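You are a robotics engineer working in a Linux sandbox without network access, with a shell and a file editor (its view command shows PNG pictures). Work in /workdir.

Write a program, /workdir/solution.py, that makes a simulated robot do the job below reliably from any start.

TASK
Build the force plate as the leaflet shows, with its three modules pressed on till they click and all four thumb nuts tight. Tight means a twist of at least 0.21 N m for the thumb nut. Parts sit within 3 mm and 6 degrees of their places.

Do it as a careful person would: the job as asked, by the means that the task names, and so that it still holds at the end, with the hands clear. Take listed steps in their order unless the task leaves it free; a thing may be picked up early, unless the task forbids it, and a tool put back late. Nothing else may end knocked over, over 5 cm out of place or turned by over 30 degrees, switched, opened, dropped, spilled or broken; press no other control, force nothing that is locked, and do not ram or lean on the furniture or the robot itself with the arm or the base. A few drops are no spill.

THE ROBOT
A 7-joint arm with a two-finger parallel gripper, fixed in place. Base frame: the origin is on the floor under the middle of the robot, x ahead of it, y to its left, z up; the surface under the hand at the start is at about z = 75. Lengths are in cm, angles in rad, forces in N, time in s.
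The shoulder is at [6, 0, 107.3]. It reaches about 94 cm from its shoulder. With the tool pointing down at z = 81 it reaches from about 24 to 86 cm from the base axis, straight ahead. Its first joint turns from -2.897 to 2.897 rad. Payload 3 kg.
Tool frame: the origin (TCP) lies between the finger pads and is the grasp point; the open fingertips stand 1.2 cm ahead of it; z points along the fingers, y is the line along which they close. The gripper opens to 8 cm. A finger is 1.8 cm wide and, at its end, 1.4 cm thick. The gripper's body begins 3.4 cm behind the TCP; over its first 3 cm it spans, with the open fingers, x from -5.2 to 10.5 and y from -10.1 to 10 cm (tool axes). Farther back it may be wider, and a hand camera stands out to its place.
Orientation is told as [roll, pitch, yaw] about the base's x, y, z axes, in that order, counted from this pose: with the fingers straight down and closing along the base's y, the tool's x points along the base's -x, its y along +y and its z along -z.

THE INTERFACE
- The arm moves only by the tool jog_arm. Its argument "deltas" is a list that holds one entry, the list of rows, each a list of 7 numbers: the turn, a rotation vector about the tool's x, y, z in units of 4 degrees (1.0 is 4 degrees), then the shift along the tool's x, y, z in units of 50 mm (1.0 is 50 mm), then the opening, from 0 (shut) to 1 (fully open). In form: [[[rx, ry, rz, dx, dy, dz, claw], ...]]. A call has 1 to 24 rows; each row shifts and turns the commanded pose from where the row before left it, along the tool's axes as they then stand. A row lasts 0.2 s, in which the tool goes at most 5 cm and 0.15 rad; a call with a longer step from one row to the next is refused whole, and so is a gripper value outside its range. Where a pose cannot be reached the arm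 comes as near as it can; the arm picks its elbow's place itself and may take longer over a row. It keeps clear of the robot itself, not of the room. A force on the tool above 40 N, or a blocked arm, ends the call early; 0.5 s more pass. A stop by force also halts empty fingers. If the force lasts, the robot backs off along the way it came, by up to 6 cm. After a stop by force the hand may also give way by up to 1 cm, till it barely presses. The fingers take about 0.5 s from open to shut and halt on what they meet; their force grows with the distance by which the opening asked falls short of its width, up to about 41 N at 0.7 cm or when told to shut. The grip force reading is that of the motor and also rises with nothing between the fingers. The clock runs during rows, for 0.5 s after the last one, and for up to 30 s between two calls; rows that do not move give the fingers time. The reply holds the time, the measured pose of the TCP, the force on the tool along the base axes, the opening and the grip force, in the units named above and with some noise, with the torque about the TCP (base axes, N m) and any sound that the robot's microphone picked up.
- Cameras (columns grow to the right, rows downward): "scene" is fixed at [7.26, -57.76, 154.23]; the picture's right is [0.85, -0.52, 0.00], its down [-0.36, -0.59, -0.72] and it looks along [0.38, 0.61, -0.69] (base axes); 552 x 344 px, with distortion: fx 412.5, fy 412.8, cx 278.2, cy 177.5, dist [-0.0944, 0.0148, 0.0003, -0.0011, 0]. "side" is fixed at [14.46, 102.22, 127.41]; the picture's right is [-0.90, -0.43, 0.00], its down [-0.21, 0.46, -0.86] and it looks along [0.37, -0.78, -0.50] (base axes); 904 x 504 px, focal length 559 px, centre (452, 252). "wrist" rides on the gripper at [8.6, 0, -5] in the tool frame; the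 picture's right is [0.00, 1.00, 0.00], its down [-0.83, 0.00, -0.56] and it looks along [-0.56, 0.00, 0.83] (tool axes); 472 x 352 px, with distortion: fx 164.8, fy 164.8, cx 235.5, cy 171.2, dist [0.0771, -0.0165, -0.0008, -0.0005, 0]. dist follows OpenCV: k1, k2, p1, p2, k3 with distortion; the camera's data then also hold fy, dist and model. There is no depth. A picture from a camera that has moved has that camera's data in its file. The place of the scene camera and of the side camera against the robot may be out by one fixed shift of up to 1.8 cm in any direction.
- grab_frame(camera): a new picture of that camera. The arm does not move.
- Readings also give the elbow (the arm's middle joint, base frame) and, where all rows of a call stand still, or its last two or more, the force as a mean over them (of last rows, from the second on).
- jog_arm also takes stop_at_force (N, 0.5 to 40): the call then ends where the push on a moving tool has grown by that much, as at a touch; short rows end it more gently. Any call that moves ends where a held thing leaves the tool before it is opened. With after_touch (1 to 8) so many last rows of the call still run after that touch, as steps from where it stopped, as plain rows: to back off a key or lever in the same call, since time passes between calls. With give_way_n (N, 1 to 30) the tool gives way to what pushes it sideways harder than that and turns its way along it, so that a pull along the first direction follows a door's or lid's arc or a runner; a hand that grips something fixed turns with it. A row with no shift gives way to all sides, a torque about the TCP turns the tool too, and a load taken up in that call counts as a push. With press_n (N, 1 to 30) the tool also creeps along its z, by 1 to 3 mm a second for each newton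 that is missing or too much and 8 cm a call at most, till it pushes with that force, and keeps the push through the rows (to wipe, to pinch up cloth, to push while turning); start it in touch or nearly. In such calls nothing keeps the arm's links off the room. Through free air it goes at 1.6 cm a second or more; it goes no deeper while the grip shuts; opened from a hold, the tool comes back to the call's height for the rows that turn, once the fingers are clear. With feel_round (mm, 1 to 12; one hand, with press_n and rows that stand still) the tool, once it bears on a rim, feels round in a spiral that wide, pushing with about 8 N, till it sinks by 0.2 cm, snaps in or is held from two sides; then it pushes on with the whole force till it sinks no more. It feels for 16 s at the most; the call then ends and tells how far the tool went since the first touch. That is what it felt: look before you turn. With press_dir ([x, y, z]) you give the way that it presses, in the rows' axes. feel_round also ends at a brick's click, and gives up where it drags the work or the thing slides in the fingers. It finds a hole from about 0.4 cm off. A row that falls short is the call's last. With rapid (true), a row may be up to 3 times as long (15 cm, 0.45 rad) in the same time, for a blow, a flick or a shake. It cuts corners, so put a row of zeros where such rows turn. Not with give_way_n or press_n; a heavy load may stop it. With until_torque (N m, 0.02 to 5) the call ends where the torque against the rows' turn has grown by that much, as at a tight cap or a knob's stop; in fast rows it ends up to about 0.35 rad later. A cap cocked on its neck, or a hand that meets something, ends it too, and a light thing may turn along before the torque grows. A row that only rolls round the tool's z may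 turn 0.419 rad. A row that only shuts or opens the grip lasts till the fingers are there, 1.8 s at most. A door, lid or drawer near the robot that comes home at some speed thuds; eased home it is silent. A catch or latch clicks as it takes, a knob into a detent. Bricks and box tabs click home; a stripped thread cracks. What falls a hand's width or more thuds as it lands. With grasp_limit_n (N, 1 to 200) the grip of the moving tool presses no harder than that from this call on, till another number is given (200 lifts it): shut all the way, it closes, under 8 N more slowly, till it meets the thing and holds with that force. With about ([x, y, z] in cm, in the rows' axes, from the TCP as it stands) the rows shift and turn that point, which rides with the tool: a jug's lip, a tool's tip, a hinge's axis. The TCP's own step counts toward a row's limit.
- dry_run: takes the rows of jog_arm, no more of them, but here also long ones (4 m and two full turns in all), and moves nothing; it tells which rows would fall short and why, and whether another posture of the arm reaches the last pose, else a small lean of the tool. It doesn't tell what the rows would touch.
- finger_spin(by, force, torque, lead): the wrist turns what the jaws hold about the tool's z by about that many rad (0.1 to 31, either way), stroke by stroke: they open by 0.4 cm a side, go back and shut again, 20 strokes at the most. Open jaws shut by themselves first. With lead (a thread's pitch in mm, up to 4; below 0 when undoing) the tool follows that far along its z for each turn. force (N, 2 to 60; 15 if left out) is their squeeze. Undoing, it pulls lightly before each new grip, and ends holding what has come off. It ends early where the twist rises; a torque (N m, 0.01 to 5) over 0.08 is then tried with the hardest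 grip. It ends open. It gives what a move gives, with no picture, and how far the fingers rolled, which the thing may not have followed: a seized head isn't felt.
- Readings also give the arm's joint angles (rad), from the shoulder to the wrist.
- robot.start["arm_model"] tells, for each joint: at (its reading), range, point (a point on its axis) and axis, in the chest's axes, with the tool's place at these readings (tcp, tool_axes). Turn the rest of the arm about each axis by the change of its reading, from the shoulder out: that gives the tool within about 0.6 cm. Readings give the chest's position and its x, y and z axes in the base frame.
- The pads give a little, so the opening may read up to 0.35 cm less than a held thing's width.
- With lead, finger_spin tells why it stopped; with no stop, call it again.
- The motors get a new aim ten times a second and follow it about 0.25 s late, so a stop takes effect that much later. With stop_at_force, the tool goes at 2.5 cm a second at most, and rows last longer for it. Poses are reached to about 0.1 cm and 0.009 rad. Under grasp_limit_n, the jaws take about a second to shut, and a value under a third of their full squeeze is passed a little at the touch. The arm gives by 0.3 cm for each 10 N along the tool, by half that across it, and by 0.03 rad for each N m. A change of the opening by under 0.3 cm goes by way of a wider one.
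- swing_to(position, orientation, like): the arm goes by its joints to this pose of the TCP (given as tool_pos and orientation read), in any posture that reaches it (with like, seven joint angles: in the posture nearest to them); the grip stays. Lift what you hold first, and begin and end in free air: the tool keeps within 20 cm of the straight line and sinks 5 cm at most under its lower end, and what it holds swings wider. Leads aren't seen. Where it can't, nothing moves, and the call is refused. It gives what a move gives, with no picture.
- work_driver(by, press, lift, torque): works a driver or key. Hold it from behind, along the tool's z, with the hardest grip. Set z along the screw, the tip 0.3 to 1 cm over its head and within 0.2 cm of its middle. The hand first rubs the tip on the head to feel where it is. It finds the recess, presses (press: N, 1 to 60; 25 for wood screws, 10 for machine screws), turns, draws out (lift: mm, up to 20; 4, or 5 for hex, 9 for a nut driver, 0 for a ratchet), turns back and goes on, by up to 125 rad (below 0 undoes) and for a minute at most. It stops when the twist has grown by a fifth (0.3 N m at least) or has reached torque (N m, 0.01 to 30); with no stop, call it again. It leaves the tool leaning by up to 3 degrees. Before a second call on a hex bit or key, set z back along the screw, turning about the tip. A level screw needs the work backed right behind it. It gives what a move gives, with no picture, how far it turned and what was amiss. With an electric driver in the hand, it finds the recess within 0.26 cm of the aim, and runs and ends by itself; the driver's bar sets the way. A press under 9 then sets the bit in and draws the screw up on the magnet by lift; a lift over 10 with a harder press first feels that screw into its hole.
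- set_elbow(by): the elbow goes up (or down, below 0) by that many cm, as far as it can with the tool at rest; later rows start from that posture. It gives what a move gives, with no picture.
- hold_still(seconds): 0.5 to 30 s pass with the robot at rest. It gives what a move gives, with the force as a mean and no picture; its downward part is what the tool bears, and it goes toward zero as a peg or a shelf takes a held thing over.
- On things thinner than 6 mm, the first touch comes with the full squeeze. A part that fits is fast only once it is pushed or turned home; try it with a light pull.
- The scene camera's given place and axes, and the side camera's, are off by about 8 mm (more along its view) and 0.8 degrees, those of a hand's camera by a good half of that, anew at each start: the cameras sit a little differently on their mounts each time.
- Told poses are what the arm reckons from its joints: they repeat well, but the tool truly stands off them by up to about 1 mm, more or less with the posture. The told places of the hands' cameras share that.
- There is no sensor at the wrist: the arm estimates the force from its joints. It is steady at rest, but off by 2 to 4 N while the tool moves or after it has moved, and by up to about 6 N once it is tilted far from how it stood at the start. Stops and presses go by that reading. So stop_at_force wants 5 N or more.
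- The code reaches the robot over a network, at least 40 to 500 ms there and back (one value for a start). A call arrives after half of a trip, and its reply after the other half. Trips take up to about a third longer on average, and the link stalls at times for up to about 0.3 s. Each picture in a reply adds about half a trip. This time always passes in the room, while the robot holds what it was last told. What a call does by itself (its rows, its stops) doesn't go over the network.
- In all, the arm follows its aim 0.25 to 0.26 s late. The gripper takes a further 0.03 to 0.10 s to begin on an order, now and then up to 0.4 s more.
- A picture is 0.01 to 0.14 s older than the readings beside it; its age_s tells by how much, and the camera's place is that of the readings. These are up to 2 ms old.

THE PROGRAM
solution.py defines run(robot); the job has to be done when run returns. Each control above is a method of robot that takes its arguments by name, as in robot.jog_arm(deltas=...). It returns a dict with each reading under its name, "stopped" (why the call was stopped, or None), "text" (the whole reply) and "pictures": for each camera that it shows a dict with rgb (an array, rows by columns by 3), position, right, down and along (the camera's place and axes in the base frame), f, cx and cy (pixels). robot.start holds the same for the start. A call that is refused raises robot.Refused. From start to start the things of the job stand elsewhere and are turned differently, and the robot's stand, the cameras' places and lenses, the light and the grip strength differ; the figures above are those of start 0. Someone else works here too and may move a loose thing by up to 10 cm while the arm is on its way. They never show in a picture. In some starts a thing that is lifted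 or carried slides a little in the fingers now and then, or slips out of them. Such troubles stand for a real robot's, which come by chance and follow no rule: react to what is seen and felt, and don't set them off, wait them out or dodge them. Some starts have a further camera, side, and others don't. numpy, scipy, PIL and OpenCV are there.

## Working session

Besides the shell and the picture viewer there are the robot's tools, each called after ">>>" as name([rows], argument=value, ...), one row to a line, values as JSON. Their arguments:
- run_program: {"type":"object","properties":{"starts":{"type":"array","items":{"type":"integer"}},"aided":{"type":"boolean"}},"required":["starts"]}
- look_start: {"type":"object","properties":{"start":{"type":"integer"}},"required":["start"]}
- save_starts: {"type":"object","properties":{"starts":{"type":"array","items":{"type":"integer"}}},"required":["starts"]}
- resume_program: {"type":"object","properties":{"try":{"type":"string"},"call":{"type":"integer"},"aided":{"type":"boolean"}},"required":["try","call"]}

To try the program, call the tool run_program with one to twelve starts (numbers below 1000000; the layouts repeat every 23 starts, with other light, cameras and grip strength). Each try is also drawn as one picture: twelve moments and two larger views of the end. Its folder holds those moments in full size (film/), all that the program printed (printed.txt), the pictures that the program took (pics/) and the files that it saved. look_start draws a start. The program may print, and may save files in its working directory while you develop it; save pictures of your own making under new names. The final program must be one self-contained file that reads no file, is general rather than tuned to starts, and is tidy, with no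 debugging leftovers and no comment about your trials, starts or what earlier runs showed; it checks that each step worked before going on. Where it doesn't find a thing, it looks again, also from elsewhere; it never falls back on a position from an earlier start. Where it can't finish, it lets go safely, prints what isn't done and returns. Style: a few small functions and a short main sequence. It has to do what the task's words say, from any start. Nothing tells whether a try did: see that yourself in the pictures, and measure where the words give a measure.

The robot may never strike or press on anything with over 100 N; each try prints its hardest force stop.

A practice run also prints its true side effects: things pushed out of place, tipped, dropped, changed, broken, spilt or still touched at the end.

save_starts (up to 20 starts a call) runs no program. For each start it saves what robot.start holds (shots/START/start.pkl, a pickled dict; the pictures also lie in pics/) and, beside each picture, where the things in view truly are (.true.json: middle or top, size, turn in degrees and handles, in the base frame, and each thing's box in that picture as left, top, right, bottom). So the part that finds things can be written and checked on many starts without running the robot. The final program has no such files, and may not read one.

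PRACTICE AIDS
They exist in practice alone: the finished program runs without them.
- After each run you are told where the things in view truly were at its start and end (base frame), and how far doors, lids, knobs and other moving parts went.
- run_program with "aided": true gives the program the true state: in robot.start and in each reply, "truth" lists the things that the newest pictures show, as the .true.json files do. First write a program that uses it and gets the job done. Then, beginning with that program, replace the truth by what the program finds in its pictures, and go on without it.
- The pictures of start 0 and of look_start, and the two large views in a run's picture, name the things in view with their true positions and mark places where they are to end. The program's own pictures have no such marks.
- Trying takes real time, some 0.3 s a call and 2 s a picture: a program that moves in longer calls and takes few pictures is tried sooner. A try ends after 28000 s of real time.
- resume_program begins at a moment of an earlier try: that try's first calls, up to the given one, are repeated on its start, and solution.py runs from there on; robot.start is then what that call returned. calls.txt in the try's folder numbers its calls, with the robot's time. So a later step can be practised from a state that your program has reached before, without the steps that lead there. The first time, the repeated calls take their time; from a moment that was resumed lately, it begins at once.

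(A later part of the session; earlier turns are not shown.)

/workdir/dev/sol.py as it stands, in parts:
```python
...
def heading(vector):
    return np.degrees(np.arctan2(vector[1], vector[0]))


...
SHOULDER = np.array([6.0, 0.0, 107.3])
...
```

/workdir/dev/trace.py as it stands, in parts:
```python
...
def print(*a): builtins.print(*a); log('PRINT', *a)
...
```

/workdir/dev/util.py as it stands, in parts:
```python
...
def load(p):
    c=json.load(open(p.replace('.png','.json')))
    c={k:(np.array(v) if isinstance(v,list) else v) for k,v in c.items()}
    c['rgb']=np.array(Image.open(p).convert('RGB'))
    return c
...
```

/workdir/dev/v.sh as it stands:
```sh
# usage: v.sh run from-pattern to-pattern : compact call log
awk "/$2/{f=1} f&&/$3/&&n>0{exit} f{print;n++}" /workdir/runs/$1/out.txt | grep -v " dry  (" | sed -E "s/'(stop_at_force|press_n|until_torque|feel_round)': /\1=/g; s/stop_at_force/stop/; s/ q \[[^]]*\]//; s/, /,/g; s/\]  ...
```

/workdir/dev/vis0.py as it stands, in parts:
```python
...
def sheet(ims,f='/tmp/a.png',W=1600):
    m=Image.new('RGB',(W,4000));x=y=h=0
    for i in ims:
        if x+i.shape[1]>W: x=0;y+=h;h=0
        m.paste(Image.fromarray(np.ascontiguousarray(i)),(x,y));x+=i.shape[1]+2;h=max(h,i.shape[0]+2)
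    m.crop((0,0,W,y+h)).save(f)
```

>>> run_program(starts=[48,50,10,11,19,20,21,22,9,14,69,49])

```text
start 48: the program ran to its end; ended at 1556 s after 861 calls; force stops 1, the hardest at 40 N; side effects: none; picture: runs/019_start48/film.png
truly, at the start (base frame, cm): force plate base middle [37.3, 39.5, 77.6], turned 137.0 degrees; load ring middle [79.6, 27.7, 76.1], turned -172.0 degrees; load ring middle [63.6, 37.5, 76.1], turned -127.0 degrees; load ring middle [83.4, 35.6, 76.1], turned -152.0 degrees; load ring middle [62.7, -10.3, 76.1], turned -63.0 degrees; deck plate middle [20.0, 76.7, 77.6], turned 164.0 degrees; fence peg middle [70.9, 6.2, 76.8], turned -54.0 degrees; fence peg middle [48.5, 24.6, 76.8], turned -2.0 degrees; fence peg middle [48.4, 18.8, 76.8], turned -173.0 degrees; fence peg middle [45.6, 22.0, 76.8], turned 12.0 degrees; vibration sensor middle [54.7, 25.8, 77.1], turned 24.0 degrees; vibration sensor middle [60.6, 12.5, 77.1], turned 5.0 degrees; backing board middle [5.7, 72.4, 75.6], turned 39.0 degrees; pine test piece middle [12.7, 47.5, 77.2], turned -7.0 degrees; amplifier module middle [57.7, 43.6, 75.9], turned -11.0 degrees; battery module middle [61.4, 5.3, 76.5], turned 71.0 degrees
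truly, at the end (base frame, cm): force plate base middle [37.3, 39.5, 77.6], turned 137.0 degrees; load ring middle [25.4, 42.1, 77.3], turned 152.0 degrees; load ring middle [46.5, 33.9, 77.3], turned -125.0 degrees; load ring middle [31.1, 48.2, 77.3], turned -60.0 degrees; load ring middle [40.8, 27.8, 77.3], turned -15.0 degrees; deck plate middle [36.0, 38.0, 80.0], turned 137.0 degrees; fence peg middle [36.6, 33.3, 79.5], turned 21.0 degrees; fence peg middle [40.8, 37.8, 79.5], turned -16.0 degrees; fence peg middle [31.4, 38.2, 79.5], turned -143.0 degrees; fence peg middle [35.5, 42.7, 79.5], turned 43.0 degrees; vibration sensor middle [28.4, 45.2, 79.9], turned 139.0 degrees; vibration sensor middle [43.7, 30.8, 79.9], turned -34.0 degrees; backing board middle [36.0, 38.0, 79.6], turned -43.0 degrees; pine test piece middle [36.2, 38.0, 82.4], turned -44.0 degrees; amplifier module middle [35.9, 38.0, 77.1], turned -43.0 degrees; battery module middle [45.4, 42.0, 77.7], turned -42.0 degrees
amplifier module: it slipped out of the fingers; trying again
thumb nut: it slipped out of the fingers; trying again
vibration sensor: it slipped out of the fingers; trying again
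The force plate is built.

start 50: the program ran to its end; ended at 2472 s after 2084 calls; force stops 0; side effects: none; picture: runs/019_start50/film.png
truly, at the start (base frame, cm): force plate base middle [33.6, 51.7, 77.6], turned -45.0 degrees; load ring middle [18.2, 47.1, 76.1], turned -9.0 degrees; load ring middle [25.0, 36.2, 76.1], turned 64.0 degrees; load ring middle [58.2, 15.0, 76.1], turned 104.0 degrees; load ring middle [54.1, 8.2, 76.1], turned -66.0 degrees; deck plate middle [-5.2, 76.1, 76.6], turned 53.0 degrees; fence peg middle [31.9, 25.8, 76.8], turned 106.0 degrees; fence peg middle [62.5, 45.5, 76.8], turned -45.0 degrees; fence peg middle [51.5, 55.0, 76.8], turned -157.0 degrees; fence peg middle [65.7, 25.0, 76.8], turned -46.0 degrees; vibration sensor middle [39.5, 18.9, 77.1], turned -63.0 degrees; vibration sensor middle [56.8, 35.3, 75.9], turned 126.0 degrees; backing board middle [2.7, 62.2, 75.6], turned -145.0 degrees; pine test piece middle [14.4, 60.2, 77.2], turned 53.0 degrees; amplifier module middle [52.8, 25.2, 75.9], turned -18.0 degrees; battery module middle [69.8, 45.1, 76.5], turned -81.0 degrees
truly, at the end (base frame, cm): force plate base middle [33.5, 51.7, 77.6], turned -45.0 degrees; load ring middle [39.5, 42.7, 77.3], turned 20.0 degrees; load ring middle [24.5, 57.5, 77.3], turned 93.0 degrees; load ring middle [45.4, 48.7, 77.3], turned 120.0 degrees; load ring middle [30.4, 63.5, 77.3], turned 10.0 degrees; deck plate middle [34.9, 53.1, 80.0], turned -44.0 degrees; fence peg middle [30.2, 53.5, 79.5], turned 107.0 degrees; fence peg middle [39.6, 52.8, 79.5], turned -6.0 degrees; fence peg middle [35.3, 48.4, 79.5], turned -105.0 degrees; fence peg middle [34.5, 57.8, 79.5], turned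 16.0 degrees; vibration sensor middle [42.4, 45.7, 79.9], turned 30.0 degrees; vibration sensor middle [49.2, 33.8, 75.9], turned 0.0 degrees; backing board middle [34.9, 53.2, 79.6], turned 135.0 degrees; pine test piece middle [34.9, 53.0, 82.4], turned 136.0 degrees; amplifier module middle [35.0, 53.1, 77.1], turned 134.0 degrees; battery module middle [25.4, 49.4, 77.7], turned 135.0 degrees
amplifier module: it slipped out of the fingers; trying again
deck plate: it slipped out of the fingers; trying again
vibration sensor: it slipped out of the fingers; trying again
vibration sensor: it slipped out of the fingers; trying again
vibration sensor: it would not go in; trying again
vibration sensor: its place is out of reach; trying again
vibration sensor: it slipped out of the fingers; trying again
vibration sensor: it would not go in; trying again
FAILED 10 vibration sensor the vibration sensor could not be put in place
fence peg: the deck plate is not where it was; trying again
battery module: it slipped out of the fingers; trying again
battery module: the fingers did not get a good hold; trying again
The force plate is built.

start 10: the program ran to its end; ended at 1786 s after 1061 calls; force stops 0; side effects: none; picture: runs/019_start10/film.png
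truly, at the start (base frame, cm): force plate base middle [54.5, 27.9, 77.6], turned -94.0 degrees; load ring middle [38.3, 24.3, 76.1], turned 35.0 degrees; load ring middle [37.8, 2.3, 76.1], turned -127.0 degrees; load ring middle [34.4, -24.9, 76.1], turned -40.0 degrees; load ring middle [71.9, -23.2, 76.1], turned 128.0 degrees; deck plate middle [59.8, 65.7, 77.7], turned -177.0 degrees; fence peg middle [49.7, 3.7, 76.8], turned 31.0 degrees; fence peg middle [72.6, 13.5, 76.8], turned 22.0 degrees; fence peg middle [57.8, 9.2, 76.8], turned 40.0 degrees; fence peg middle [72.0, 2.8, 76.8], turned 2.0 degrees; vibration sensor middle [36.7, -7.5, 77.1], turned 4.0 degrees; vibration sensor middle [37.1, -16.4, 77.1], turned 97.0 degrees; backing board middle [40.7, 69.2, 75.6], turned 108.0 degrees; pine test piece middle [42.0, 47.8, 77.2], turned 173.0 degrees; amplifier module middle [39.3, 11.5, 75.9], turned 159.0 degrees; battery module middle [53.6, -27.3, 76.5], turned 113.0 degrees
truly, at the end (base frame, cm): force plate base middle [54.5, 27.9, 77.6], turned -94.0 degrees; load ring middle [53.0, 38.6, 77.3], turned 46.0 degrees; load ring middle [51.6, 17.6, 77.3], turned -176.0 degrees; load ring middle [61.4, 37.9, 77.3], turned 45.0 degrees; load ring middle [59.9, 17.0, 77.3], turned 153.0 degrees; deck plate middle [56.5, 27.8, 80.0], turned 86.0 degrees; fence peg middle [53.2, 24.4, 79.5], turned 57.0 degrees; fence peg middle [53.6, 31.6, 79.5], turned 112.0 degrees; fence peg middle [59.8, 31.2, 79.5], turned 67.0 degrees; fence peg middle [59.3, 24.1, 79.5], turned 54.0 degrees; vibration sensor middle [55.9, 17.3, 79.9], turned 152.0 degrees; vibration sensor middle [57.2, 38.3, 79.9], turned -133.0 degrees; backing board middle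 [56.6, 27.8, 79.6], turned 86.0 degrees; pine test piece middle [56.6, 27.7, 82.4], turned 86.0 degrees; amplifier module middle [56.5, 27.8, 77.1], turned -93.0 degrees; battery module middle [47.4, 32.6, 77.7], turned 86.0 degrees
thumb nut: it is no longer where it was; trying again
fence peg: it would not go in; trying again
solution.py:1483: UserWarning: Gimbal lock detected. Setting third angle to zero since it is not possible to uniquely determine all angles.
  if after: after(r, *a, **k)
fence peg: it would not go in; trying again
fence peg: it would not go in; trying again
fence peg: it would not go in; trying again
The force plate is built.

start 11: the program ran to its end; ended at 1412 s after 848 calls; force stops 0; side effects: none; picture: runs/019_start11/film.png
truly, at the start (base frame, cm): force plate base middle [31.7, 45.1, 77.6], turned -52.0 degrees; load ring middle [57.2, 15.0, 76.1], turned 69.0 degrees; load ring middle [50.4, 0.2, 76.1], turned -41.0 degrees; load ring middle [62.5, 1.2, 76.1], turned -94.0 degrees; load ring middle [61.0, 42.0, 76.1], turned -29.0 degrees; deck plate middle [12.9, 74.8, 77.9], turned 45.0 degrees; fence peg middle [52.2, 10.1, 76.8], turned -160.0 degrees; fence peg middle [63.8, 18.5, 76.8], turned -142.0 degrees; fence peg middle [47.8, 5.6, 76.8], turned -54.0 degrees; fence peg middle [54.7, 4.4, 76.8], turned 146.0 degrees; vibration sensor middle [81.3, 25.6, 77.1], turned 24.0 degrees; vibration sensor middle [50.7, 24.1, 77.1], turned -66.0 degrees; backing board middle [3.2, 51.6, 75.6], turned -97.0 degrees; pine test piece middle [22.8, 28.2, 77.2], turned 124.0 degrees; amplifier module middle [43.3, 20.4, 75.9], turned -137.0 degrees; battery module middle [48.9, 32.1, 76.5],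 turned -138.0 degrees
truly, at the end (base frame, cm): force plate base middle [31.7, 45.0, 77.6], turned -52.0 degrees; load ring middle [30.1, 57.1, 77.3], turned 138.0 degrees; load ring middle [36.3, 35.3, 77.3], turned 11.0 degrees; load ring middle [23.5, 52.0, 77.3], turned -9.0 degrees; load ring middle [43.0, 40.5, 77.3], turned 54.0 degrees; deck plate middle [33.3, 46.1, 80.0], turned -52.0 degrees; fence peg middle [33.5, 50.9, 79.5], turned -94.0 degrees; fence peg middle [28.6, 47.1, 79.5], turned -88.0 degrees; fence peg middle [37.9, 45.2, 79.5], turned 13.0 degrees; fence peg middle [33.0, 41.4, 79.5], turned -145.0 degrees; vibration sensor middle [26.9, 54.5, 79.9], turned 169.0 degrees; vibration sensor middle [39.7, 37.8, 79.9], turned 31.0 degrees; backing board middle [33.4, 46.2, 79.6], turned -53.0 degrees; pine test piece middle [33.2, 46.1, 82.4], turned 128.0 degrees; amplifier module middle [33.3, 46.2, 77.1], turned -52.0 degrees; battery module middle [23.3, 43.8, 77.7], turned 127.0 degrees
battery module: the base is not where it was; trying again
battery module: the base is not where it was; trying again
battery module: the base is not where it was; trying again
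The force plate is built.

start 19: the program ran to its end; ended at 15 s after 17 calls; force stops 1, the hardest at 40 N; side effects: none; picture: runs/019_start19/film.png
truly, at the start (base frame, cm): force plate base middle [46.0, 38.9, 77.6], turned -45.0 degrees; load ring middle [37.6, 18.0, 76.1], turned 0.0 degrees; load ring middle [54.0, 14.7, 76.1], turned 131.0 degrees; load ring middle [58.6, 23.0, 76.1], turned -9.0 degrees; load ring middle [66.9, -6.9, 76.1], turned 89.0 degrees; deck plate middle [26.6, 74.1, 78.0], turned 51.0 degrees; fence peg middle [53.8, 6.0, 76.8], turned -57.0 degrees; fence peg middle [81.9, 25.5, 76.8], turned 14.0 degrees; fence peg middle [79.3, 10.2, 76.8], turned 128.0 degrees; fence peg middle [79.3, 35.4, 76.8], turned 101.0 degrees; vibration sensor middle [72.2, 12.1, 77.1], turned -98.0 degrees; vibration sensor middle [72.9, -0.2, 77.1], turned 1.0 degrees; backing board middle [8.5, 61.6, 75.6], turned -103.0 degrees; pine test piece middle [22.1, 41.0, 77.2], turned 133.0 degrees; amplifier module middle [62.4, 2.9, 75.9], turned 94.0 degrees; battery module middle [68.5, 17.9, 76.5], turned 22.0 degrees
truly, at the end (base frame, cm): force plate base middle [46.0, 38.9, 77.6], turned -45.0 degrees; load ring middle [37.6, 18.0, 76.1], turned 0.0 degrees; load ring middle [54.0, 14.7, 76.1], turned 131.0 degrees; load ring middle [58.6, 23.0, 76.1], turned -9.0 degrees; load ring middle [66.9, -6.9, 76.1], turned 89.0 degrees; deck plate middle [26.6, 74.1, 78.0], turned 51.0 degrees; fence peg middle [53.8, 6.0, 76.8], turned -57.0 degrees; fence peg middle [81.9, 25.5, 76.8], turned 14.0 degrees; fence peg middle [79.3, 10.2, 76.8], turned 128.0 degrees; fence peg middle [79.3, 35.4, 76.8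], turned 101.0 degrees; vibration sensor middle [72.2, 12.1, 77.1], turned -98.0 degrees; vibration sensor middle [72.9, -0.2, 77.1], turned 1.0 degrees; backing board middle [8.5, 61.6, 75.6], turned -103.0 degrees; pine test piece middle [22.1, 41.0, 77.2], turned 133.0 degrees; amplifier module middle [62.4, 2.9, 75.9], turned 94.0 degrees; battery module middle [68.5, 17.9, 76.5], turned 22.0 degrees
Stopped: the arm was stopped on its way. Not done: amplifier module, load ring, load ring, load ring, load ring, deck plate, thumb nut, thumb nut, thumb nut, thumb nut, vibration sensor, vibration sensor, fence peg, fence peg, fence peg, fence peg, backing board, pine test piece, battery module, radio module

start 20: the program ran to its end; ended at 1545 s after 887 calls; force stops 0; side effects: none; picture: runs/019_start20/film.png
truly, at the start (base frame, cm): force plate base middle [38.9, 46.0, 77.6], turned -45.0 degrees; load ring middle [56.3, 51.1, 76.1], turned -101.0 degrees; load ring middle [48.1, 60.4, 76.1], turned 38.0 degrees; load ring middle [79.8, 16.4, 76.1], turned 74.0 degrees; load ring middle [52.5, 14.0, 76.1], turned 8.0 degrees; deck plate middle [16.1, 70.4, 77.9], turned 48.0 degrees; fence peg middle [54.4, 34.2, 76.8], turned -100.0 degrees; fence peg middle [52.0, 22.7, 76.8], turned 102.0 degrees; fence peg middle [46.2, 17.5, 76.8], turned -73.0 degrees; fence peg middle [65.0, 2.1, 76.8], turned 80.0 degrees; vibration sensor middle [70.8, 17.9, 77.1], turned 142.0 degrees; vibration sensor middle [65.8, 24.3, 77.1], turned 175.0 degrees; backing board middle [16.3, 67.5, 75.6], turned 114.0 degrees; pine test piece middle [27.4, 35.2, 77.2], turned -72.0 degrees; amplifier module middle [60.1, 20.0, 75.9], turned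 75.0 degrees; battery module middle [41.8, 24.1, 76.5], turned -39.0 degrees
truly, at the end (base frame, cm): force plate base middle [39.0, 45.9, 77.6], turned -45.0 degrees; load ring middle [44.8, 37.0, 77.3], turned -71.0 degrees; load ring middle [50.8, 42.9, 77.3], turned 53.0 degrees; load ring middle [35.9, 57.8, 77.3], turned 149.0 degrees; load ring middle [30.0, 51.7, 77.3], turned 86.0 degrees; deck plate middle [40.4, 47.4, 80.0], turned -45.0 degrees; fence peg middle [35.6, 47.8, 79.5], turned -113.0 degrees; fence peg middle [40.0, 52.2, 79.5], turned 156.0 degrees; fence peg middle [40.8, 42.7, 79.5], turned -28.0 degrees; fence peg middle [45.1, 47.0, 79.5], turned 123.0 degrees; vibration sensor middle [47.8, 40.0, 79.9], turned 82.0 degrees; vibration sensor middle [32.9, 54.8, 79.9], turned -65.0 degrees; backing board middle [40.5, 47.5, 79.6], turned 135.0 degrees; pine test piece middle [40.4, 47.4, 82.4], turned -45.0 degrees; amplifier module middle [40.4, 47.3, 77.1], turned 135.0 degrees; battery module middle [30.7, 43.6, 77.7], turned -45.0 degrees
fence peg: it would not go in; trying again
The force plate is built.

start 21: the program ran to its end; ended at 2102 s after 1140 calls; force stops 0; side effects: none; picture: runs/019_start21/film.png
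truly, at the start (base frame, cm): force plate base middle [34.4, 52.9, 77.6], turned -51.0 degrees; load ring middle [33.4, 29.9, 76.1], turned 82.0 degrees; load ring middle [39.7, 17.2, 76.1], turned -177.0 degrees; load ring middle [55.5, 34.0, 76.1], turned 3.0 degrees; load ring middle [55.9, 14.6, 76.1], turned -63.0 degrees; deck plate middle [11.9, 73.8, 77.5], turned 31.0 degrees; fence peg middle [61.1, 45.3, 76.8], turned -36.0 degrees; fence peg middle [77.2, 35.7, 76.8], turned 152.0 degrees; fence peg middle [81.2, 31.8, 76.8], turned 24.0 degrees; fence peg middle [47.3, 40.6, 76.8], turned 144.0 degrees; vibration sensor middle [60.6, 8.4, 77.1], turned -103.0 degrees; vibration sensor middle [50.3, 9.4, 77.1], turned 94.0 degrees; backing board middle [10.5, 64.2, 75.6], turned 165.0 degrees; pine test piece middle [25.5, 36.6, 77.2], turned 101.0 degrees; amplifier module middle [62.3, 25.2, 75.9], turned -33.0 degrees; battery module middle [47.4, 23.6, 76.5], turned 120.0 degrees
truly, at the end (base frame, cm): force plate base middle [34.4, 52.8, 77.6], turned -50.0 degrees; load ring middle [26.0, 59.5, 77.3], turned 105.0 degrees; load ring middle [45.8, 48.7, 77.3], turned -167.0 degrees; load ring middle [39.4, 43.3, 77.3], turned 38.0 degrees; load ring middle [32.5, 64.9, 77.3], turned 8.0 degrees; deck plate middle [35.9, 54.0, 80.0], turned -50.0 degrees; fence peg middle [35.9, 49.4, 79.5], turned 51.0 degrees; fence peg middle [31.3, 54.9, 79.5], turned -16.0 degrees; fence peg middle [36.0, 58.8, 79.5], turned -161.0 degrees; fence peg middle [47.3, 40.6, 76.8], turned 144.0 degrees; vibration sensor middle [29.2, 62.1, 79.9], turned 17.0 degrees; vibration sensor middle [42.7, 46.0, 79.9], turned -153.0 degrees; backing board middle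 [36.0, 54.2, 79.6], turned 129.0 degrees; pine test piece middle [36.0, 53.9, 82.4], turned 129.0 degrees; amplifier module middle [35.9, 54.1, 77.1], turned -50.0 degrees; battery module middle [26.0, 51.3, 77.7], turned 129.0 degrees
amplifier module: it slipped out of the fingers; trying again
load ring: it is no longer where it was; trying again
solution.py:1483: UserWarning: Gimbal lock detected. Setting third angle to zero since it is not possible to uniquely determine all angles.
  if after: after(r, *a, **k)
FAILED 15 fence peg no fence peg was found
The force plate is built.

start 22: the program ran to its end; ended at 1392 s after 777 calls; force stops 0; side effects: none; picture: runs/019_start22/film.png
truly, at the start (base frame, cm): force plate base middle [37.2, 44.4, 77.6], turned -42.0 degrees; load ring middle [63.4, 49.6, 76.1], turned -59.0 degrees; load ring middle [25.1, 33.3, 76.1], turned 74.0 degrees; load ring middle [75.1, 6.3, 76.1], turned -137.0 degrees; load ring middle [52.2, 8.2, 76.1], turned -116.0 degrees; deck plate middle [21.2, 69.2, 77.1], turned 44.0 degrees; fence peg middle [46.5, 27.8, 76.8], turned 30.0 degrees; fence peg middle [68.9, 42.4, 76.8], turned -147.0 degrees; fence peg middle [45.3, 57.9, 76.8], turned -155.0 degrees; fence peg middle [71.5, 16.8, 76.8], turned 116.0 degrees; vibration sensor middle [70.6, 9.4, 77.1], turned -114.0 degrees; vibration sensor middle [73.6, 12.9, 77.1], turned 76.0 degrees; backing board middle [0.8, 76.8, 75.6], turned -41.0 degrees; pine test piece middle [9.5, 52.2, 77.2], turned 118.0 degrees; amplifier module middle [20.1, 53.5, 75.9], turned -35.0 degrees; battery module middle [67.9, 4.9, 76.5], turned 166.0 degrees
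truly, at the end (base frame, cm): force plate base middle [37.2, 44.4, 77.6], turned -42.0 degrees; load ring middle [43.5, 35.8, 77.3], turned 33.0 degrees; load ring middle [27.9, 49.8, 77.3], turned 153.0 degrees; load ring middle [49.1, 42.0, 77.3], turned -44.0 degrees; load ring middle [33.6, 56.0, 77.3], turned -45.0 degrees; deck plate middle [38.6, 45.9, 80.0], turned -41.0 degrees; fence peg middle [33.8, 46.0, 79.5], turned 49.0 degrees; fence peg middle [37.9, 50.5, 79.5], turned -83.0 degrees; fence peg middle [43.3, 45.8, 79.5], turned -136.0 degrees; fence peg middle [39.2, 41.2, 79.5], turned 179.0 degrees; vibration sensor middle [30.7, 52.8, 79.9], turned 13.0 degrees; vibration sensor middle [46.4, 38.9, 79.9], turned 18.0 degrees; backing board middle [38.7, 45.9, 79.6], turned -42.0 degrees; pine test piece middle [38.7, 45.9, 82.4], turned 139.0 degrees; amplifier module middle [38.5, 45.9, 77.1], turned -42.0 degrees; battery module middle [29.1, 41.7, 77.7], turned 138.0 degrees
load ring: it is no longer where it was; trying again
The force plate is built.

start 9: the program ran to its end; ended at 1636 s after 947 calls; force stops 2, the hardest at 40 N; side effects: none; picture: runs/019_start9/film.png
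truly, at the start (base frame, cm): force plate base middle [56.0, 26.0, 77.6], turned -89.0 degrees; load ring middle [58.0, -1.6, 76.1], turned 94.0 degrees; load ring middle [70.1, 27.4, 76.1], turned 14.0 degrees; load ring middle [50.0, -2.5, 76.1], turned -42.0 degrees; load ring middle [42.5, -12.9, 76.1], turned -78.0 degrees; deck plate middle [48.1, 72.3, 77.8], turned -18.0 degrees; fence peg middle [59.6, -9.3, 76.8], turned 19.0 degrees; fence peg middle [36.9, 26.4, 76.8], turned -143.0 degrees; fence peg middle [73.4, 10.3, 76.8], turned 62.0 degrees; fence peg middle [74.2, 17.9, 76.8], turned 117.0 degrees; vibration sensor middle [39.8, 11.8, 77.1], turned 26.0 degrees; vibration sensor middle [67.6, -25.9, 77.1], turned -123.0 degrees; backing board middle [44.3, 68.2, 75.6], turned -99.0 degrees; pine test piece middle [47.8, 50.3, 77.2], turned -118.0 degrees; amplifier module middle [39.2, 34.7, 75.9], turned 42.0 degrees; battery module middle [51.4, -13.7, 76.5], turned -6.0 degrees
truly, at the end (base frame, cm): force plate base middle [55.9, 25.9, 77.6], turned -89.0 degrees; load ring middle [62.2, 15.4, 77.3], turned 95.0 degrees; load ring middle [53.8, 15.4, 77.3], turned 60.0 degrees; load ring middle [53.6, 36.3, 77.3], turned -26.0 degrees; load ring middle [61.9, 36.5, 77.3], turned -16.0 degrees; deck plate middle [57.9, 25.9, 80.0], turned -89.0 degrees; fence peg middle [54.8, 29.5, 79.5], turned 45.0 degrees; fence peg middle [54.9, 22.2, 79.5], turned -164.0 degrees; fence peg middle [61.0, 22.4, 79.5], turned 107.0 degrees; fence peg middle [60.8, 29.6, 79.5], turned 133.0 degrees; vibration sensor middle [57.7, 36.4, 79.9], turned 100.0 degrees; vibration sensor middle [58.1, 15.4, 79.9], turned -18.0 degrees; backing board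 middle [57.8, 26.0, 79.6], turned -89.0 degrees; pine test piece middle [58.0, 26.1, 82.4], turned -89.0 degrees; amplifier module middle [57.9, 25.9, 77.1], turned 91.0 degrees; battery module middle [48.4, 30.0, 77.7], turned -90.0 degrees
thumb nut: it slipped out of the fingers; trying again
fence peg: it would not go in; trying again
pine test piece: it stands proud of its seat; trying again
pine test piece: it stands proud of its seat; trying again
pine test piece: the arm was stopped on its way; trying again
The force plate is built.

start 14: the program ran to its end; ended at 1540 s after 768 calls; force stops 0; side effects: none; picture: runs/019_start14/film.png
truly, at the start (base frame, cm): force plate base middle [39.8, 53.6, 77.6], turned 137.0 degrees; load ring middle [74.5, 37.2, 76.1], turned -26.0 degrees; load ring middle [84.4, 17.7, 76.1], turned 54.0 degrees; load ring middle [57.4, 19.6, 76.1], turned 168.0 degrees; load ring middle [36.2, 26.1, 76.1], turned 66.0 degrees; deck plate middle [5.3, 83.8, 76.6], turned -146.0 degrees; fence peg middle [32.5, 40.5, 76.8], turned 120.0 degrees; fence peg middle [29.3, 28.7, 76.8], turned 90.0 degrees; fence peg middle [57.8, 47.8, 76.8], turned 84.0 degrees; fence peg middle [49.3, 23.7, 76.8], turned -59.0 degrees; vibration sensor middle [60.3, 25.0, 77.1], turned -73.0 degrees; vibration sensor middle [50.6, 31.0, 77.1], turned -85.0 degrees; backing board middle [22.5, 43.0, 75.6], turned -64.0 degrees; pine test piece middle [5.3, 61.4, 77.2], turned -12.0 degrees; amplifier module middle [56.4, 34.0, 75.9], turned -43.0 degrees; battery module middle [70.9, 17.3, 76.5], turned 73.0 degrees
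truly, at the end (base frame, cm): force plate base middle [39.7, 53.5, 77.6], turned 137.0 degrees; load ring middle [27.9, 56.3, 77.3], turned -25.0 degrees; load ring middle [33.6, 62.3, 77.3], turned 145.0 degrees; load ring middle [48.8, 47.9, 77.3], turned -177.0 degrees; load ring middle [43.0, 41.8, 77.3], turned 53.0 degrees; deck plate middle [38.3, 52.0, 80.0], turned 137.0 degrees; fence peg middle [43.1, 51.7, 79.5], turned 152.0 degrees; fence peg middle [37.8, 56.7, 79.5], turned 137.0 degrees; fence peg middle [38.8, 47.3, 79.5], turned 175.0 degrees; fence peg middle [33.6, 52.2, 79.5], turned -44.0 degrees; vibration sensor middle [46.0, 44.8, 79.9], turned 32.0 degrees; vibration sensor middle [30.7, 59.2, 79.9], turned 14.0 degrees; backing board middle [38.4, 51.9, 79.6], turned -43.0 degrees; pine test piece middle [38.4, 51.9, 82.4], turned -45.0 degrees; amplifier module middle [38.3, 52.1, 77.1], turned -42.0 degrees; battery module middle [47.8, 56.0, 77.7], turned -44.0 degrees
pine test piece: it is no longer where it was; trying again
The force plate is built.

start 69: the program ran to its end; ended at 2118 s after 1196 calls; force stops 0; side effects: none; picture: runs/019_start69/film.png
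truly, at the start (base frame, cm): force plate base middle [55.0, 15.0, 77.6], turned -90.0 degrees; load ring middle [38.4, 26.0, 76.1], turned 18.0 degrees; load ring middle [80.0, -16.0, 76.1], turned -154.0 degrees; load ring middle [52.9, -25.6, 76.1], turned 19.0 degrees; load ring middle [46.0, -3.2, 76.1], turned 159.0 degrees; deck plate middle [62.2, 59.4, 77.6], turned -171.0 degrees; fence peg middle [69.3, -32.6, 76.8], turned -155.0 degrees; fence peg middle [57.4, -15.1, 76.8], turned -173.0 degrees; fence peg middle [68.7, 26.2, 76.8], turned 63.0 degrees; fence peg middle [70.1, 2.8, 76.8], turned 33.0 degrees; vibration sensor middle [73.3, -19.3, 77.1], turned -149.0 degrees; vibration sensor middle [77.9, -25.0, 77.1], turned -26.0 degrees; backing board middle [42.0, 60.8, 75.6], turned -57.0 degrees; pine test piece middle [47.5, 39.2, 77.2], turned -48.0 degrees; amplifier module middle [37.6, -1.6, 75.9], turned 19.0 degrees; battery module middle [37.7, 6.6, 76.5], turned 21.0 degrees
truly, at the end (base frame, cm): force plate base middle [54.9, 15.0, 77.6], turned -90.0 degrees; load ring middle [61.1, 25.5, 77.3], turned 8.0 degrees; load ring middle [61.2, 4.5, 77.3], turned -105.0 degrees; load ring middle [52.8, 4.5, 77.3], turned 44.0 degrees; load ring middle [52.7, 25.5, 77.3], turned -156.0 degrees; deck plate middle [57.0, 15.0, 80.0], turned 90.0 degrees; fence peg middle [53.9, 18.6, 79.5], turned -63.0 degrees; fence peg middle [60.1, 18.7, 79.6], turned -129.0 degrees; fence peg middle [53.9, 11.4, 79.5], turned 92.0 degrees; fence peg middle [60.1, 11.4, 79.5], turned 49.0 degrees; vibration sensor middle [56.9, 25.5, 79.9], turned -45.0 degrees; vibration sensor middle [57.0, 4.5, 79.9], turned 79.0 degrees; backing board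 middle [57.0, 15.2, 79.6], turned -89.0 degrees; pine test piece middle [57.2, 15.1, 82.4], turned -91.0 degrees; amplifier module middle [56.9, 15.0, 77.1], turned 90.0 degrees; battery module middle [47.5, 19.2, 77.7], turned -90.0 degrees
load ring: it slipped out of the fingers; trying again
load ring: it slipped out of the fingers; trying again
thumb nut: it slipped out of the fingers; trying again
solution.py:1483: UserWarning: Gimbal lock detected. Setting third angle to zero since it is not possible to uniquely determine all angles.
  if after: after(r, *a, **k)
battery module: it slipped out of the fingers; trying again
battery module: it slipped out of the fingers; trying again
The force plate is built.

start 49: the program ran to its end; ended at 1964 s after 1249 calls; force stops 0; side effects: none; picture: runs/019_start49/film.png
truly, at the start (base frame, cm): force plate base middle [48.6, 43.7, 77.6], turned -38.0 degrees; load ring middle [40.9, 25.3, 76.1], turned 77.0 degrees; load ring middle [46.4, 19.8, 76.1], turned -138.0 degrees; load ring middle [85.8, 34.8, 76.1], turned -107.0 degrees; load ring middle [72.3, 7.4, 76.1], turned 154.0 degrees; deck plate middle [23.9, 71.9, 78.0], turned -111.0 degrees; fence peg middle [67.5, 22.2, 76.8], turned -131.0 degrees; fence peg middle [31.8, 27.2, 76.8], turned 57.0 degrees; fence peg middle [65.0, 47.1, 76.8], turned 143.0 degrees; fence peg middle [71.3, 15.1, 76.8], turned 155.0 degrees; vibration sensor middle [56.8, 4.7, 77.1], turned -136.0 degrees; vibration sensor middle [62.7, 30.9, 77.1], turned 97.0 degrees; backing board middle [21.8, 52.5, 75.6], turned 143.0 degrees; pine test piece middle [9.9, 48.7, 77.2], turned -30.0 degrees; amplifier module middle [61.4, 23.8, 75.9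], turned -72.0 degrees; battery module middle [78.1, 0.3, 76.5], turned 25.0 degrees
truly, at the end (base frame, cm): force plate base middle [48.5, 43.7, 77.6], turned -38.0 degrees; load ring middle [38.9, 48.4, 77.3], turned 84.0 degrees; load ring middle [55.5, 35.6, 77.3], turned -161.0 degrees; load ring middle [60.6, 42.2, 77.3], turned -119.0 degrees; load ring middle [44.0, 55.0, 77.3], turned 180.0 degrees; deck plate middle [49.7, 45.4, 80.0], turned 143.0 degrees; fence peg middle [45.0, 45.2, 79.5], turned -94.0 degrees; fence peg middle [50.7, 40.8, 79.5], turned 25.0 degrees; fence peg middle [48.8, 50.0, 79.6], turned -111.0 degrees; fence peg middle [54.3, 16.5, 75.7], turned -30.0 degrees; vibration sensor middle [41.4, 51.7, 79.9], turned 4.0 degrees; vibration sensor middle [58.1, 39.0, 79.9], turned 59.0 degrees; backing board middle [49.7, 45.4, 79.6], turned 143.0 degrees; pine test piece middle [49.8, 45.5, 82.4], turned -39.0 degrees; amplifier module middle [49.7, 45.3, 77.1], turned -38.0 degrees; battery module middle [40.7, 40.4, 77.7], turned -37.0 degrees
load ring: it is no longer where it was; trying again
fence peg: it is not seen in its place; trying again
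solution.py:1483: UserWarning: Gimbal lock detected. Setting third angle to zero since it is not possible to uniquely determine all angles.
  if after: after(r, *a, **k)
fence peg: it slipped out of the fingers; trying again
fence peg: it slipped out of the fingers; trying again
FAILED 15 fence peg the fence peg could not be put in place
radio module: it slipped out of the fingers; trying again
The force plate is built.
```

View /workdir/runs/019_start22/film.png

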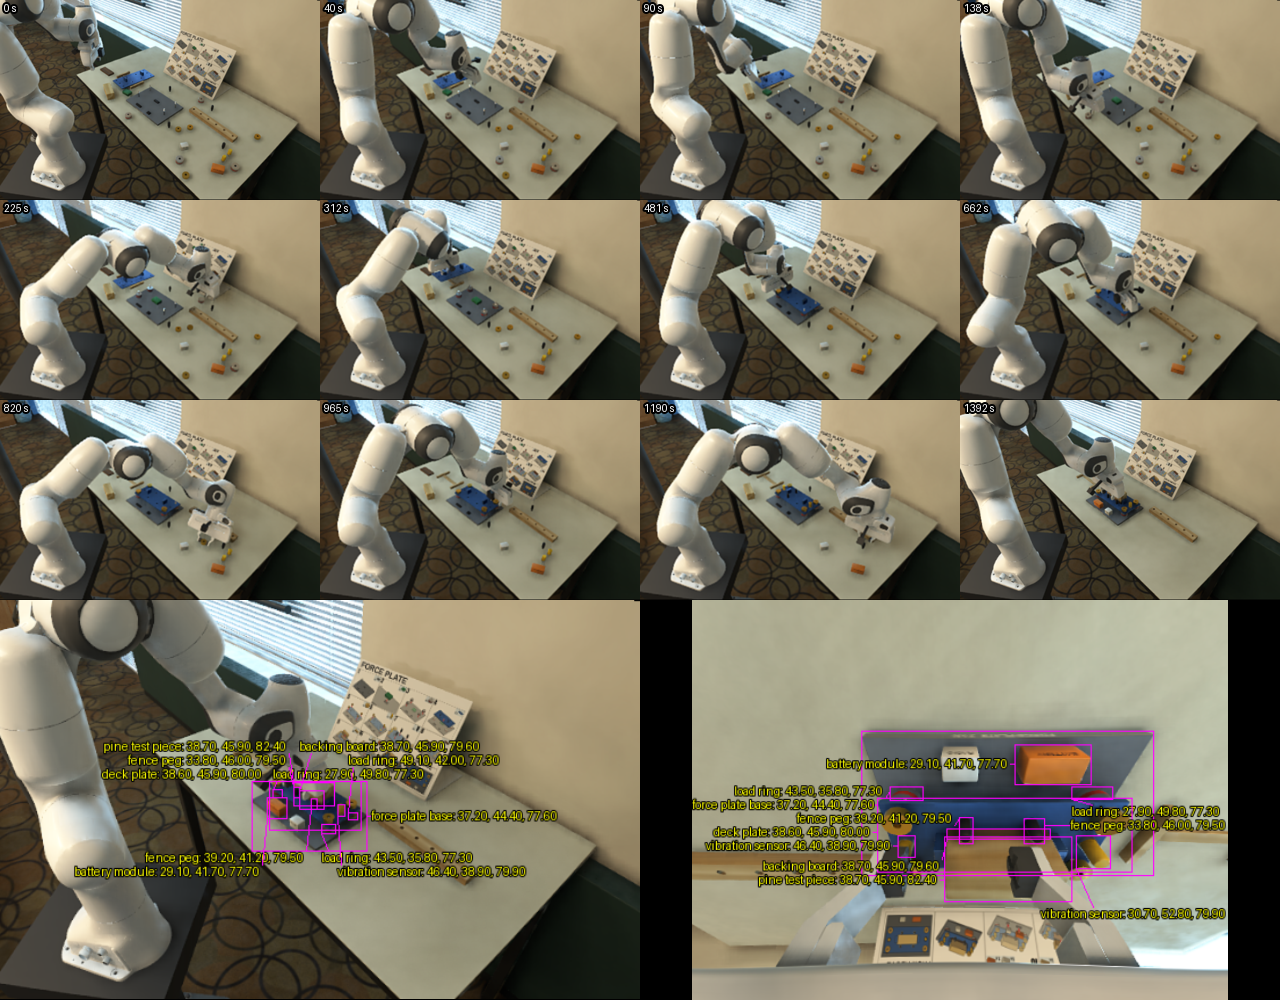

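```bash
cd /workdir; cp -r src dev/src019; cat runs/019_start19/out.txt | cut -c1-260; bash dev/v.sh 019_start22 "^TIGHTEN 6" "^MOUNT 7" | grep -E "until|PROUD|TIGHT" | cut -c1-200; ls runs/019_start22; cat runs/019_start22/printed.txt
```

```text
 #1 dry  (0.3s)
 #2 4  1.5 [44.15, -17.43, 101.95] [0.0, 0.002, -0.431] F [-0.9, 0.6, 0.3] T [-0.01, 0.02, 0.14] g 8.0 0.0 q [-0.3, 2.6, -0.1, 0.9, 0.1]   (0.9s)
 #3 PIC 0 (1.0s)
 #4 dry  (0.3s)
 #5 4  3.5 [34.79, -30.55, 101.99] [0.002, 0.003, -0.815] F [-1.3, -0.4, 0.2] T [0.15, 0.01, -0.01] g 8.0 0.1 q [-0.4, 2.6, -0.2, 0.9, 0.1]   (1.0s)
 #6 PIC 1 (1.2s)
 #7 dry  (0.3s)
 #8 2  4.9 [40.34, -36.38, 102.0] [0.002, 0.005, -0.815] F [-1.6, -1.3, -0.7] T [0.28, -0.21, 0.0] g 8.0 0.0 q [-0.5, 2.3, -0.0, 0.9, 0.0]   (0.7s)
 #9 PIC 2 (1.1s)
 #10 dry  (0.4s)
 #11 5  7.0 [24.09, -46.58, 102.0] [-0.002, -0.004, -1.199] F [-2.0, 0.6, 0.1] T [0.0, -0.08, 0.01] g 8.0 0.2 q [-0.7, 2.3, -0.1, 0.9, 0.1]   (1.0s)
 #12 PIC 3 (1.0s)
LEAFLET 0.0 [94.92, 3.99, 75.0] [-0.0, -60.0, 27.4]
 #13 dry  (0.4s)
 #14 17  10.9 [54.51, -46.79, 93.96] [-0.015, -0.006, 0.428] F [-6.6, 5.7, 2.8] T [0.0, -0.49, -0.01] g 7.87 0.1 q [-0.3, 1.7, 0.2, 0.9, -1.3] stopped in row 14: the force on the tool passed its limit at 40 N (the readings are from after the stop)  (2.2s)
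PRINT Stopped: the arm was stopped on its way. Not done: amplifier module, load ring, load ring, load ring, load ring, deck plate, thumb nut, thumb nut, thumb nut, thumb nut, vibration sensor, vibration sensor, fence peg, fence peg, fence peg, fence peg, backi
PUT_BACK 0  t 10.9 real 12 call 14
 #15 1  12.6 [54.52, -46.74, 93.98] [-0.017, -0.005, 0.429] F [-3.7, 1.8, 1.3] T [-0.03, -0.31, -0.01] g 7.96 0.0 q [-0.3, 1.7, 0.2, 0.9, -1.3]   (1.9s)
 #16 3  13.8 [54.47, -47.0, 98.92] [-0.007, -0.007, 0.421] F [-1.6, -0.2, 0.9] T [-0.05, -0.03, 0.07] g 8.0 0.0 q [-0.3, 1.6, 0.2, 1.0, -1.3]   (0.8s)
 #17 1  14.6 [54.48, -47.01, 98.93] [-0.008, -0.007, 0.421] F [-1.2, -0.2, 1.0] T [0.01, 0.02, 0.07] g 8.0 0.1 q [-0.3, 1.6, 0.2, 1.0, -1.3]   (0.5s)
END real 16
TIGHTEN 6 thumb nut t 381.1 real 565 call 247
 #254 17 {until_torque=0.26} 398.5 [27.9,49.8,80.82] F [-4.7,-1.1,2.8] T [0.12,-0.36,0.04] g 2.92 36.4   
 #259 17 {until_torque=0.26} 409.6 [27.97,49.75,80.67] F [-0.9,1.3,0.0] T [0.05,0.06,-0.01] g 2.92 36.9   
 #264 17 {until_torque=0.26} 421.7 [27.97,49.76,80.75] F [4.4,1.0,1.6] T [-0.02,0.21,0.11] g 2.92 37.6   
 #269 17 {until_torque=0.26} 432.8 [27.97,49.77,80.7] F [0.3,4.9,-1.0] T [-0.08,-0.04,0.05] g 2.92 36.7   
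 #274 17 {until_torque=0.26} 444.6 [27.96,49.76,80.73] F [1.6,2.4,0.3] T [0.14,0.04,0.08] g 2.92 36.9   
 #279 17 {until_torque=0.26} 455.3 [27.98,49.74,80.74] F [1.6,1.4,2.4] T [-0.04,-0.11,0.09] g 2.88 36.6   
 #284 17 {until_torque=0.26} 465.9 [27.98,49.75,80.77] F [3.2,0.3,1.3] T [0.02,-0.01,0.14] g 2.88 37.5   
 #289 17 {until_torque=0.26} 474.7 [27.94,49.74,80.8] F [1.7,-0.9,-0.4] T [-0.17,0.12,0.0] g 2.84 37.3 stopped in row 8: the torque grew by the amount asked  
 #293 11 {until_torque=0.26} 478.9 [27.9,49.78,80.93] F [1.3,0.6,0.9] T [0.03,0.26,-0.03] g 2.84 36.8 stopped in row 2: the torque grew by the amount asked  
 #297 11 {until_torque=0.26} 483.2 [27.95,49.73,80.92] F [0.3,1.8,-1.2] T [-0.35,0.0,0.18] g 2.84 36.9 stopped in row 2: the torque grew by the amount asked  
PROUD thumb nut 0.08 [0.92,0.91,0.34]
calls.txt
film
film.png
log.pkl
out.txt
pics
printed.txt
solution.py
load ring: it is no longer where it was; trying again
The force plate is built.
```

View /workdir/runs/019_start19/film.png

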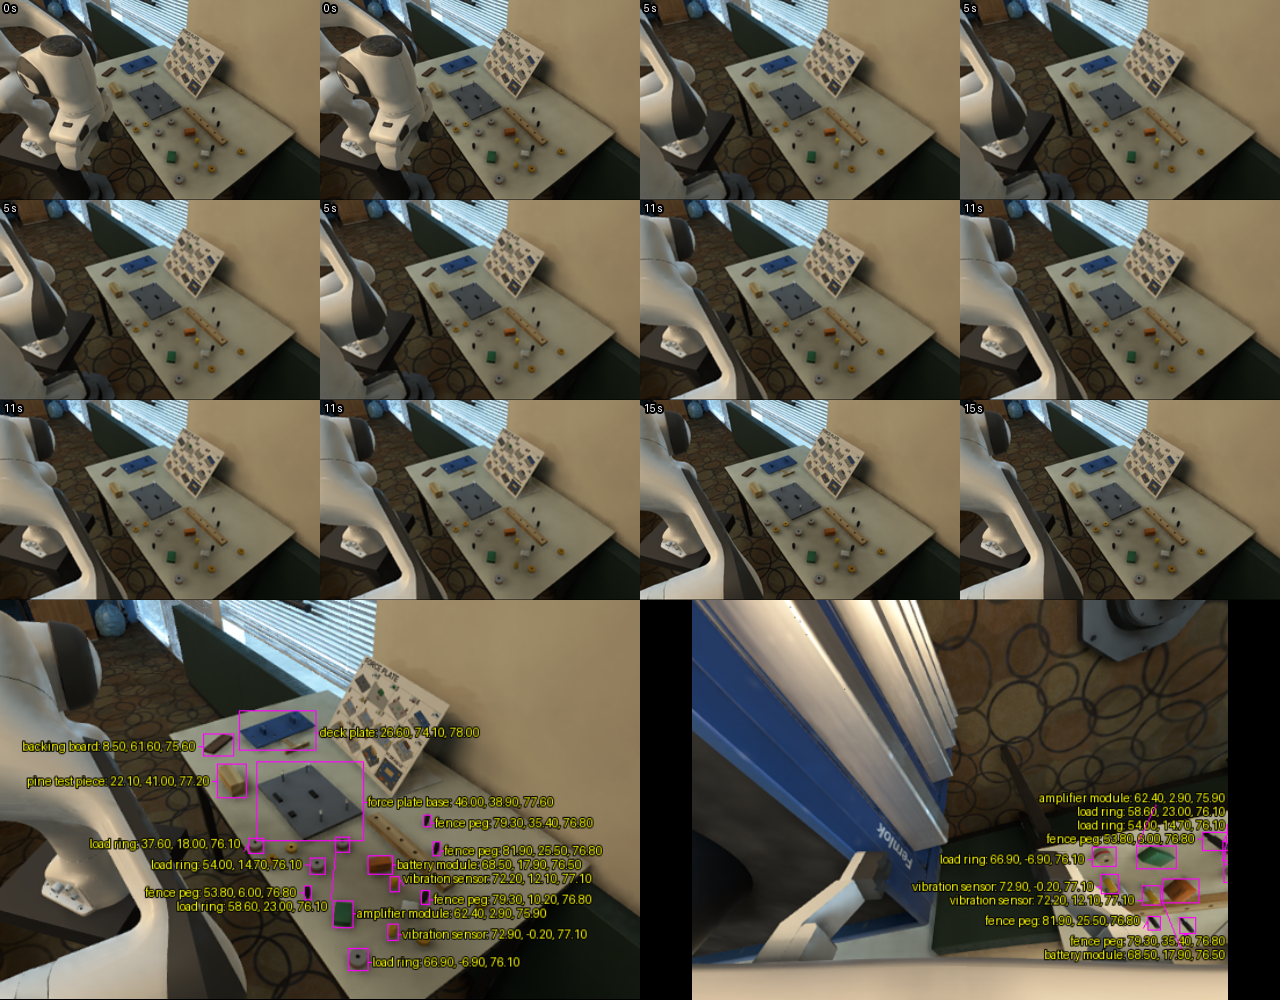

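```bash
cd /workdir && ls shots | tr '\n' ' '; OMP_NUM_THREADS=1 python - <<'E'
import pickle,glob,json,numpy as np,sys
sys.path.insert(0,'dev')
from sol import *
for s in sorted(int(p.split('/')[1]) for p in glob.glob('shots/*/start.pkl')):
    S=pickle.load(open(f'shots/{s}/start.pkl','rb'))
    tr=json.load(open(glob.glob(f'shots/{s}/pics/*scene.true.json')[0]))
    t=[x for x in (tr if isinstance(tr,list) else tr.get('things',[])) if 'base' in str(x)[:60]]
    sc=S['pictures']['scene']
    m=t[0].get('middle') if t else None
    print(s,S['tool_pos'],'az %.0f'%heading(np.array(S['tool_pos'])-SHOULDER),'base az',m and round(heading(np.array(m)-SHOULDER)),'scene',np.round(sc['position']),np.round(sc['along'],2),'hit',(np.array(sc['position'])+np.array(sc['along'])*(75-sc['position'][2])/sc['along'][2]).round()[:2],list(S['pictures']))
E
```

```text
0 1 10 11 12 13 14 15 16 17 18 19 2 20 21 22 23 24 25 3 4 46 5 6 7 8 9 0 [42.16, 23.99, 103.25] az 34 base az None scene [  7. -58. 154.] [ 0.38  0.61 -0.69] hit [50. 12.] ['scene', 'wrist', 'side']
1 [30.36, 38.23, 102.24] az 57 base az None scene [ 72. -21. 168.] [-0.27  0.48 -0.83] hit [42. 32.] ['scene', 'wrist', 'side']
2 [46.9, 10.17, 102.19] az 14 base az None scene [-76.  74. 170.] [ 0.74 -0.29 -0.61] hit [40. 28.] ['scene', 'wrist', 'side']
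3 [25.23, 47.74, 109.33] az 68 base az None scene [ 66. -35. 153.] [-0.16  0.65 -0.75] hit [50. 33.] ['scene', 'wrist', 'side']
4 [37.43, 41.61, 100.65] az 53 base az None scene [ 65. -28. 158.] [-0.25  0.62 -0.74] hit [37. 42.] ['scene', 'wrist', 'side']
5 [37.43, 41.54, 106.67] az 53 base az None scene [ 48. -44. 150.] [ 0.06  0.76 -0.64] hit [54. 45.] ['scene', 'wrist', 'side']
6 [49.39, -1.29, 99.24] az -2 base az None scene [-31.  37. 164.] [ 0.66  0.01 -0.75] hit [49. 38.] ['scene', 'wrist', 'side']
7 [51.57, 7.61, 109.57] az 9 base az None scene [-77.  82. 156.] [ 0.8  -0.24 -0.55] hit [40. 47.] ['scene', 'wrist', 'side']
8 [47.27, -24.05, 108.22] az -30 base az None scene [ -8.  76. 155.] [ 0.53 -0.47 -0.7 ] hit [52. 22.] ['scene', 'wrist', 'side']
9 [39.31, 11.86, 107.27] az 20 base az None scene [ 18.  88. 166.] [ 0.21 -0.49 -0.84] hit [40. 35.] ['scene', 'wrist', 'side']
10 [48.85, 25.28, 106.36] az 31 base az None scene [ 16. -38. 166.] [ 0.36  0.41 -0.84] hit [55.  7.] ['scene', 'wrist', 'side']
11 [28.34, 46.73, 106.06] az 64 base az None scene [ 72. -24. 159.] [-0.33  0.53 -0.78] hit [37. 34.] ['scene', 'wrist', 'side']
12 [43.75, 20.96, 107.08] az 29 base az None scene [-12. 124. 159.] [ 0.48 -0.68 -0.55] hit [60. 21.] ['scene', 'wrist', 'side']
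13 [41.23, 15.51, 103.23] az 24 base az None scene [ 41. -32. 170.] [ 0.09  0.52 -0.85] hit [51. 25.] ['scene', 'wrist', 'side']
14 [5.35, 51.3, 105.96] az 91 base az None scene [ 71. -21. 167.] [-0.27  0.52 -0.81] hit [40. 38.] ['scene', 'wrist', 'side']
15 [39.13, 12.4, 108.69] az 21 base az None scene [-45.  40. 152.] [ 0.73  0.01 -0.68] hit [39. 41.] ['scene', 'wrist', 'side']
16 [45.93, 19.13, 102.92] az 26 base az None scene [ 11. -44. 152.] [ 0.39  0.56 -0.73] hit [53. 15.] ['scene', 'wrist', 'side']
17 [51.51, -1.47, 105.68] az -2 base az None scene [-40.  60. 150.] [ 0.7  -0.27 -0.66] hit [41. 29.] ['scene', 'wrist', 'side']
18 [40.74, 12.99, 106.27] az 21 base az None scene [-55.  54. 196.] [ 0.62 -0.11 -0.78] hit [42. 37.] ['scene', 'wrist', 'side']
19 [44.42, -17.58, 105.45] az -25 base az None scene [ 68. -44. 149.] [-0.16  0.72 -0.67] hit [50. 36.] ['scene', 'wrist', 'side']
20 [38.93, 40.21, 100.94] az 51 base az None scene [ 74. -57. 172.] [-0.22  0.69 -0.69] hit [42. 40.] ['scene', 'wrist', 'side']
21 [45.1, 21.97, 106.98] az 29 base az None scene [-25.  65. 166.] [ 0.5  -0.2  -0.84] hit [29. 44.] ['scene', 'wrist', 'side']
22 [7.34, 46.74, 98.81] az 88 base az None scene [ 50. -46. 152.] [-0.06  0.76 -0.64] hit [42. 46.] ['scene', 'wrist', 'side']
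23 [51.19, -14.62, 108.67] az -18 base az None scene [  9.  74. 164.] [ 0.33 -0.51 -0.8 ] hit [45. 18.] ['scene', 'wrist', 'side']
24 [41.04, 25.86, 105.95] az 36 base az None scene [ 90. -58. 175.] [-0.33  0.65 -0.68] hit [41. 37.] ['scene', 'wrist', 'side']
25 [38.95, 28.85, 107.26] az 41 base az None scene [-34.  69. 165.] [ 0.56 -0.3  -0.77] hit [31. 34.] ['scene', 'wrist', 'side']
46 [45.18, -17.66, 103.26] az -24 base az None scene [ 11.  91. 147.] [ 0.34 -0.65 -0.68] hit [47. 21.] ['scene', 'wrist', 'side']
```

```bash
cd /workdir/dev && rm -f /tmp/a.png && python - <<'E'
import glob,cv2,numpy as np
from vis0 import sheet
ims=[]
for s in (0,23,46,19,2,25,7,8,12,17,18,21):
    f=glob.glob(f'../shots/{s}/pics/*side.png')[0];im=cv2.imread(f)[...,::-1];im=cv2.resize(im,(395,int(395*im.shape[0]/im.shape[1]))).copy();cv2.putText(im,str(s),(2,14),0,.5,(255,0,0),2);ims.append(im)
for s in (2,7,8,12,23,46,18,17):
    f=glob.glob(f'../shots/{s}/pics/*scene.png')[0];im=cv2.imread(f)[...,::-1];im=cv2.resize(im,(395,int(395*im.shape[0]/im.shape[1]))).copy();cv2.putText(im,str(s),(2,14),0,.5,(255,0,0),2);ims.append(im)
sheet(ims)
E
```

```text
(no output)
```

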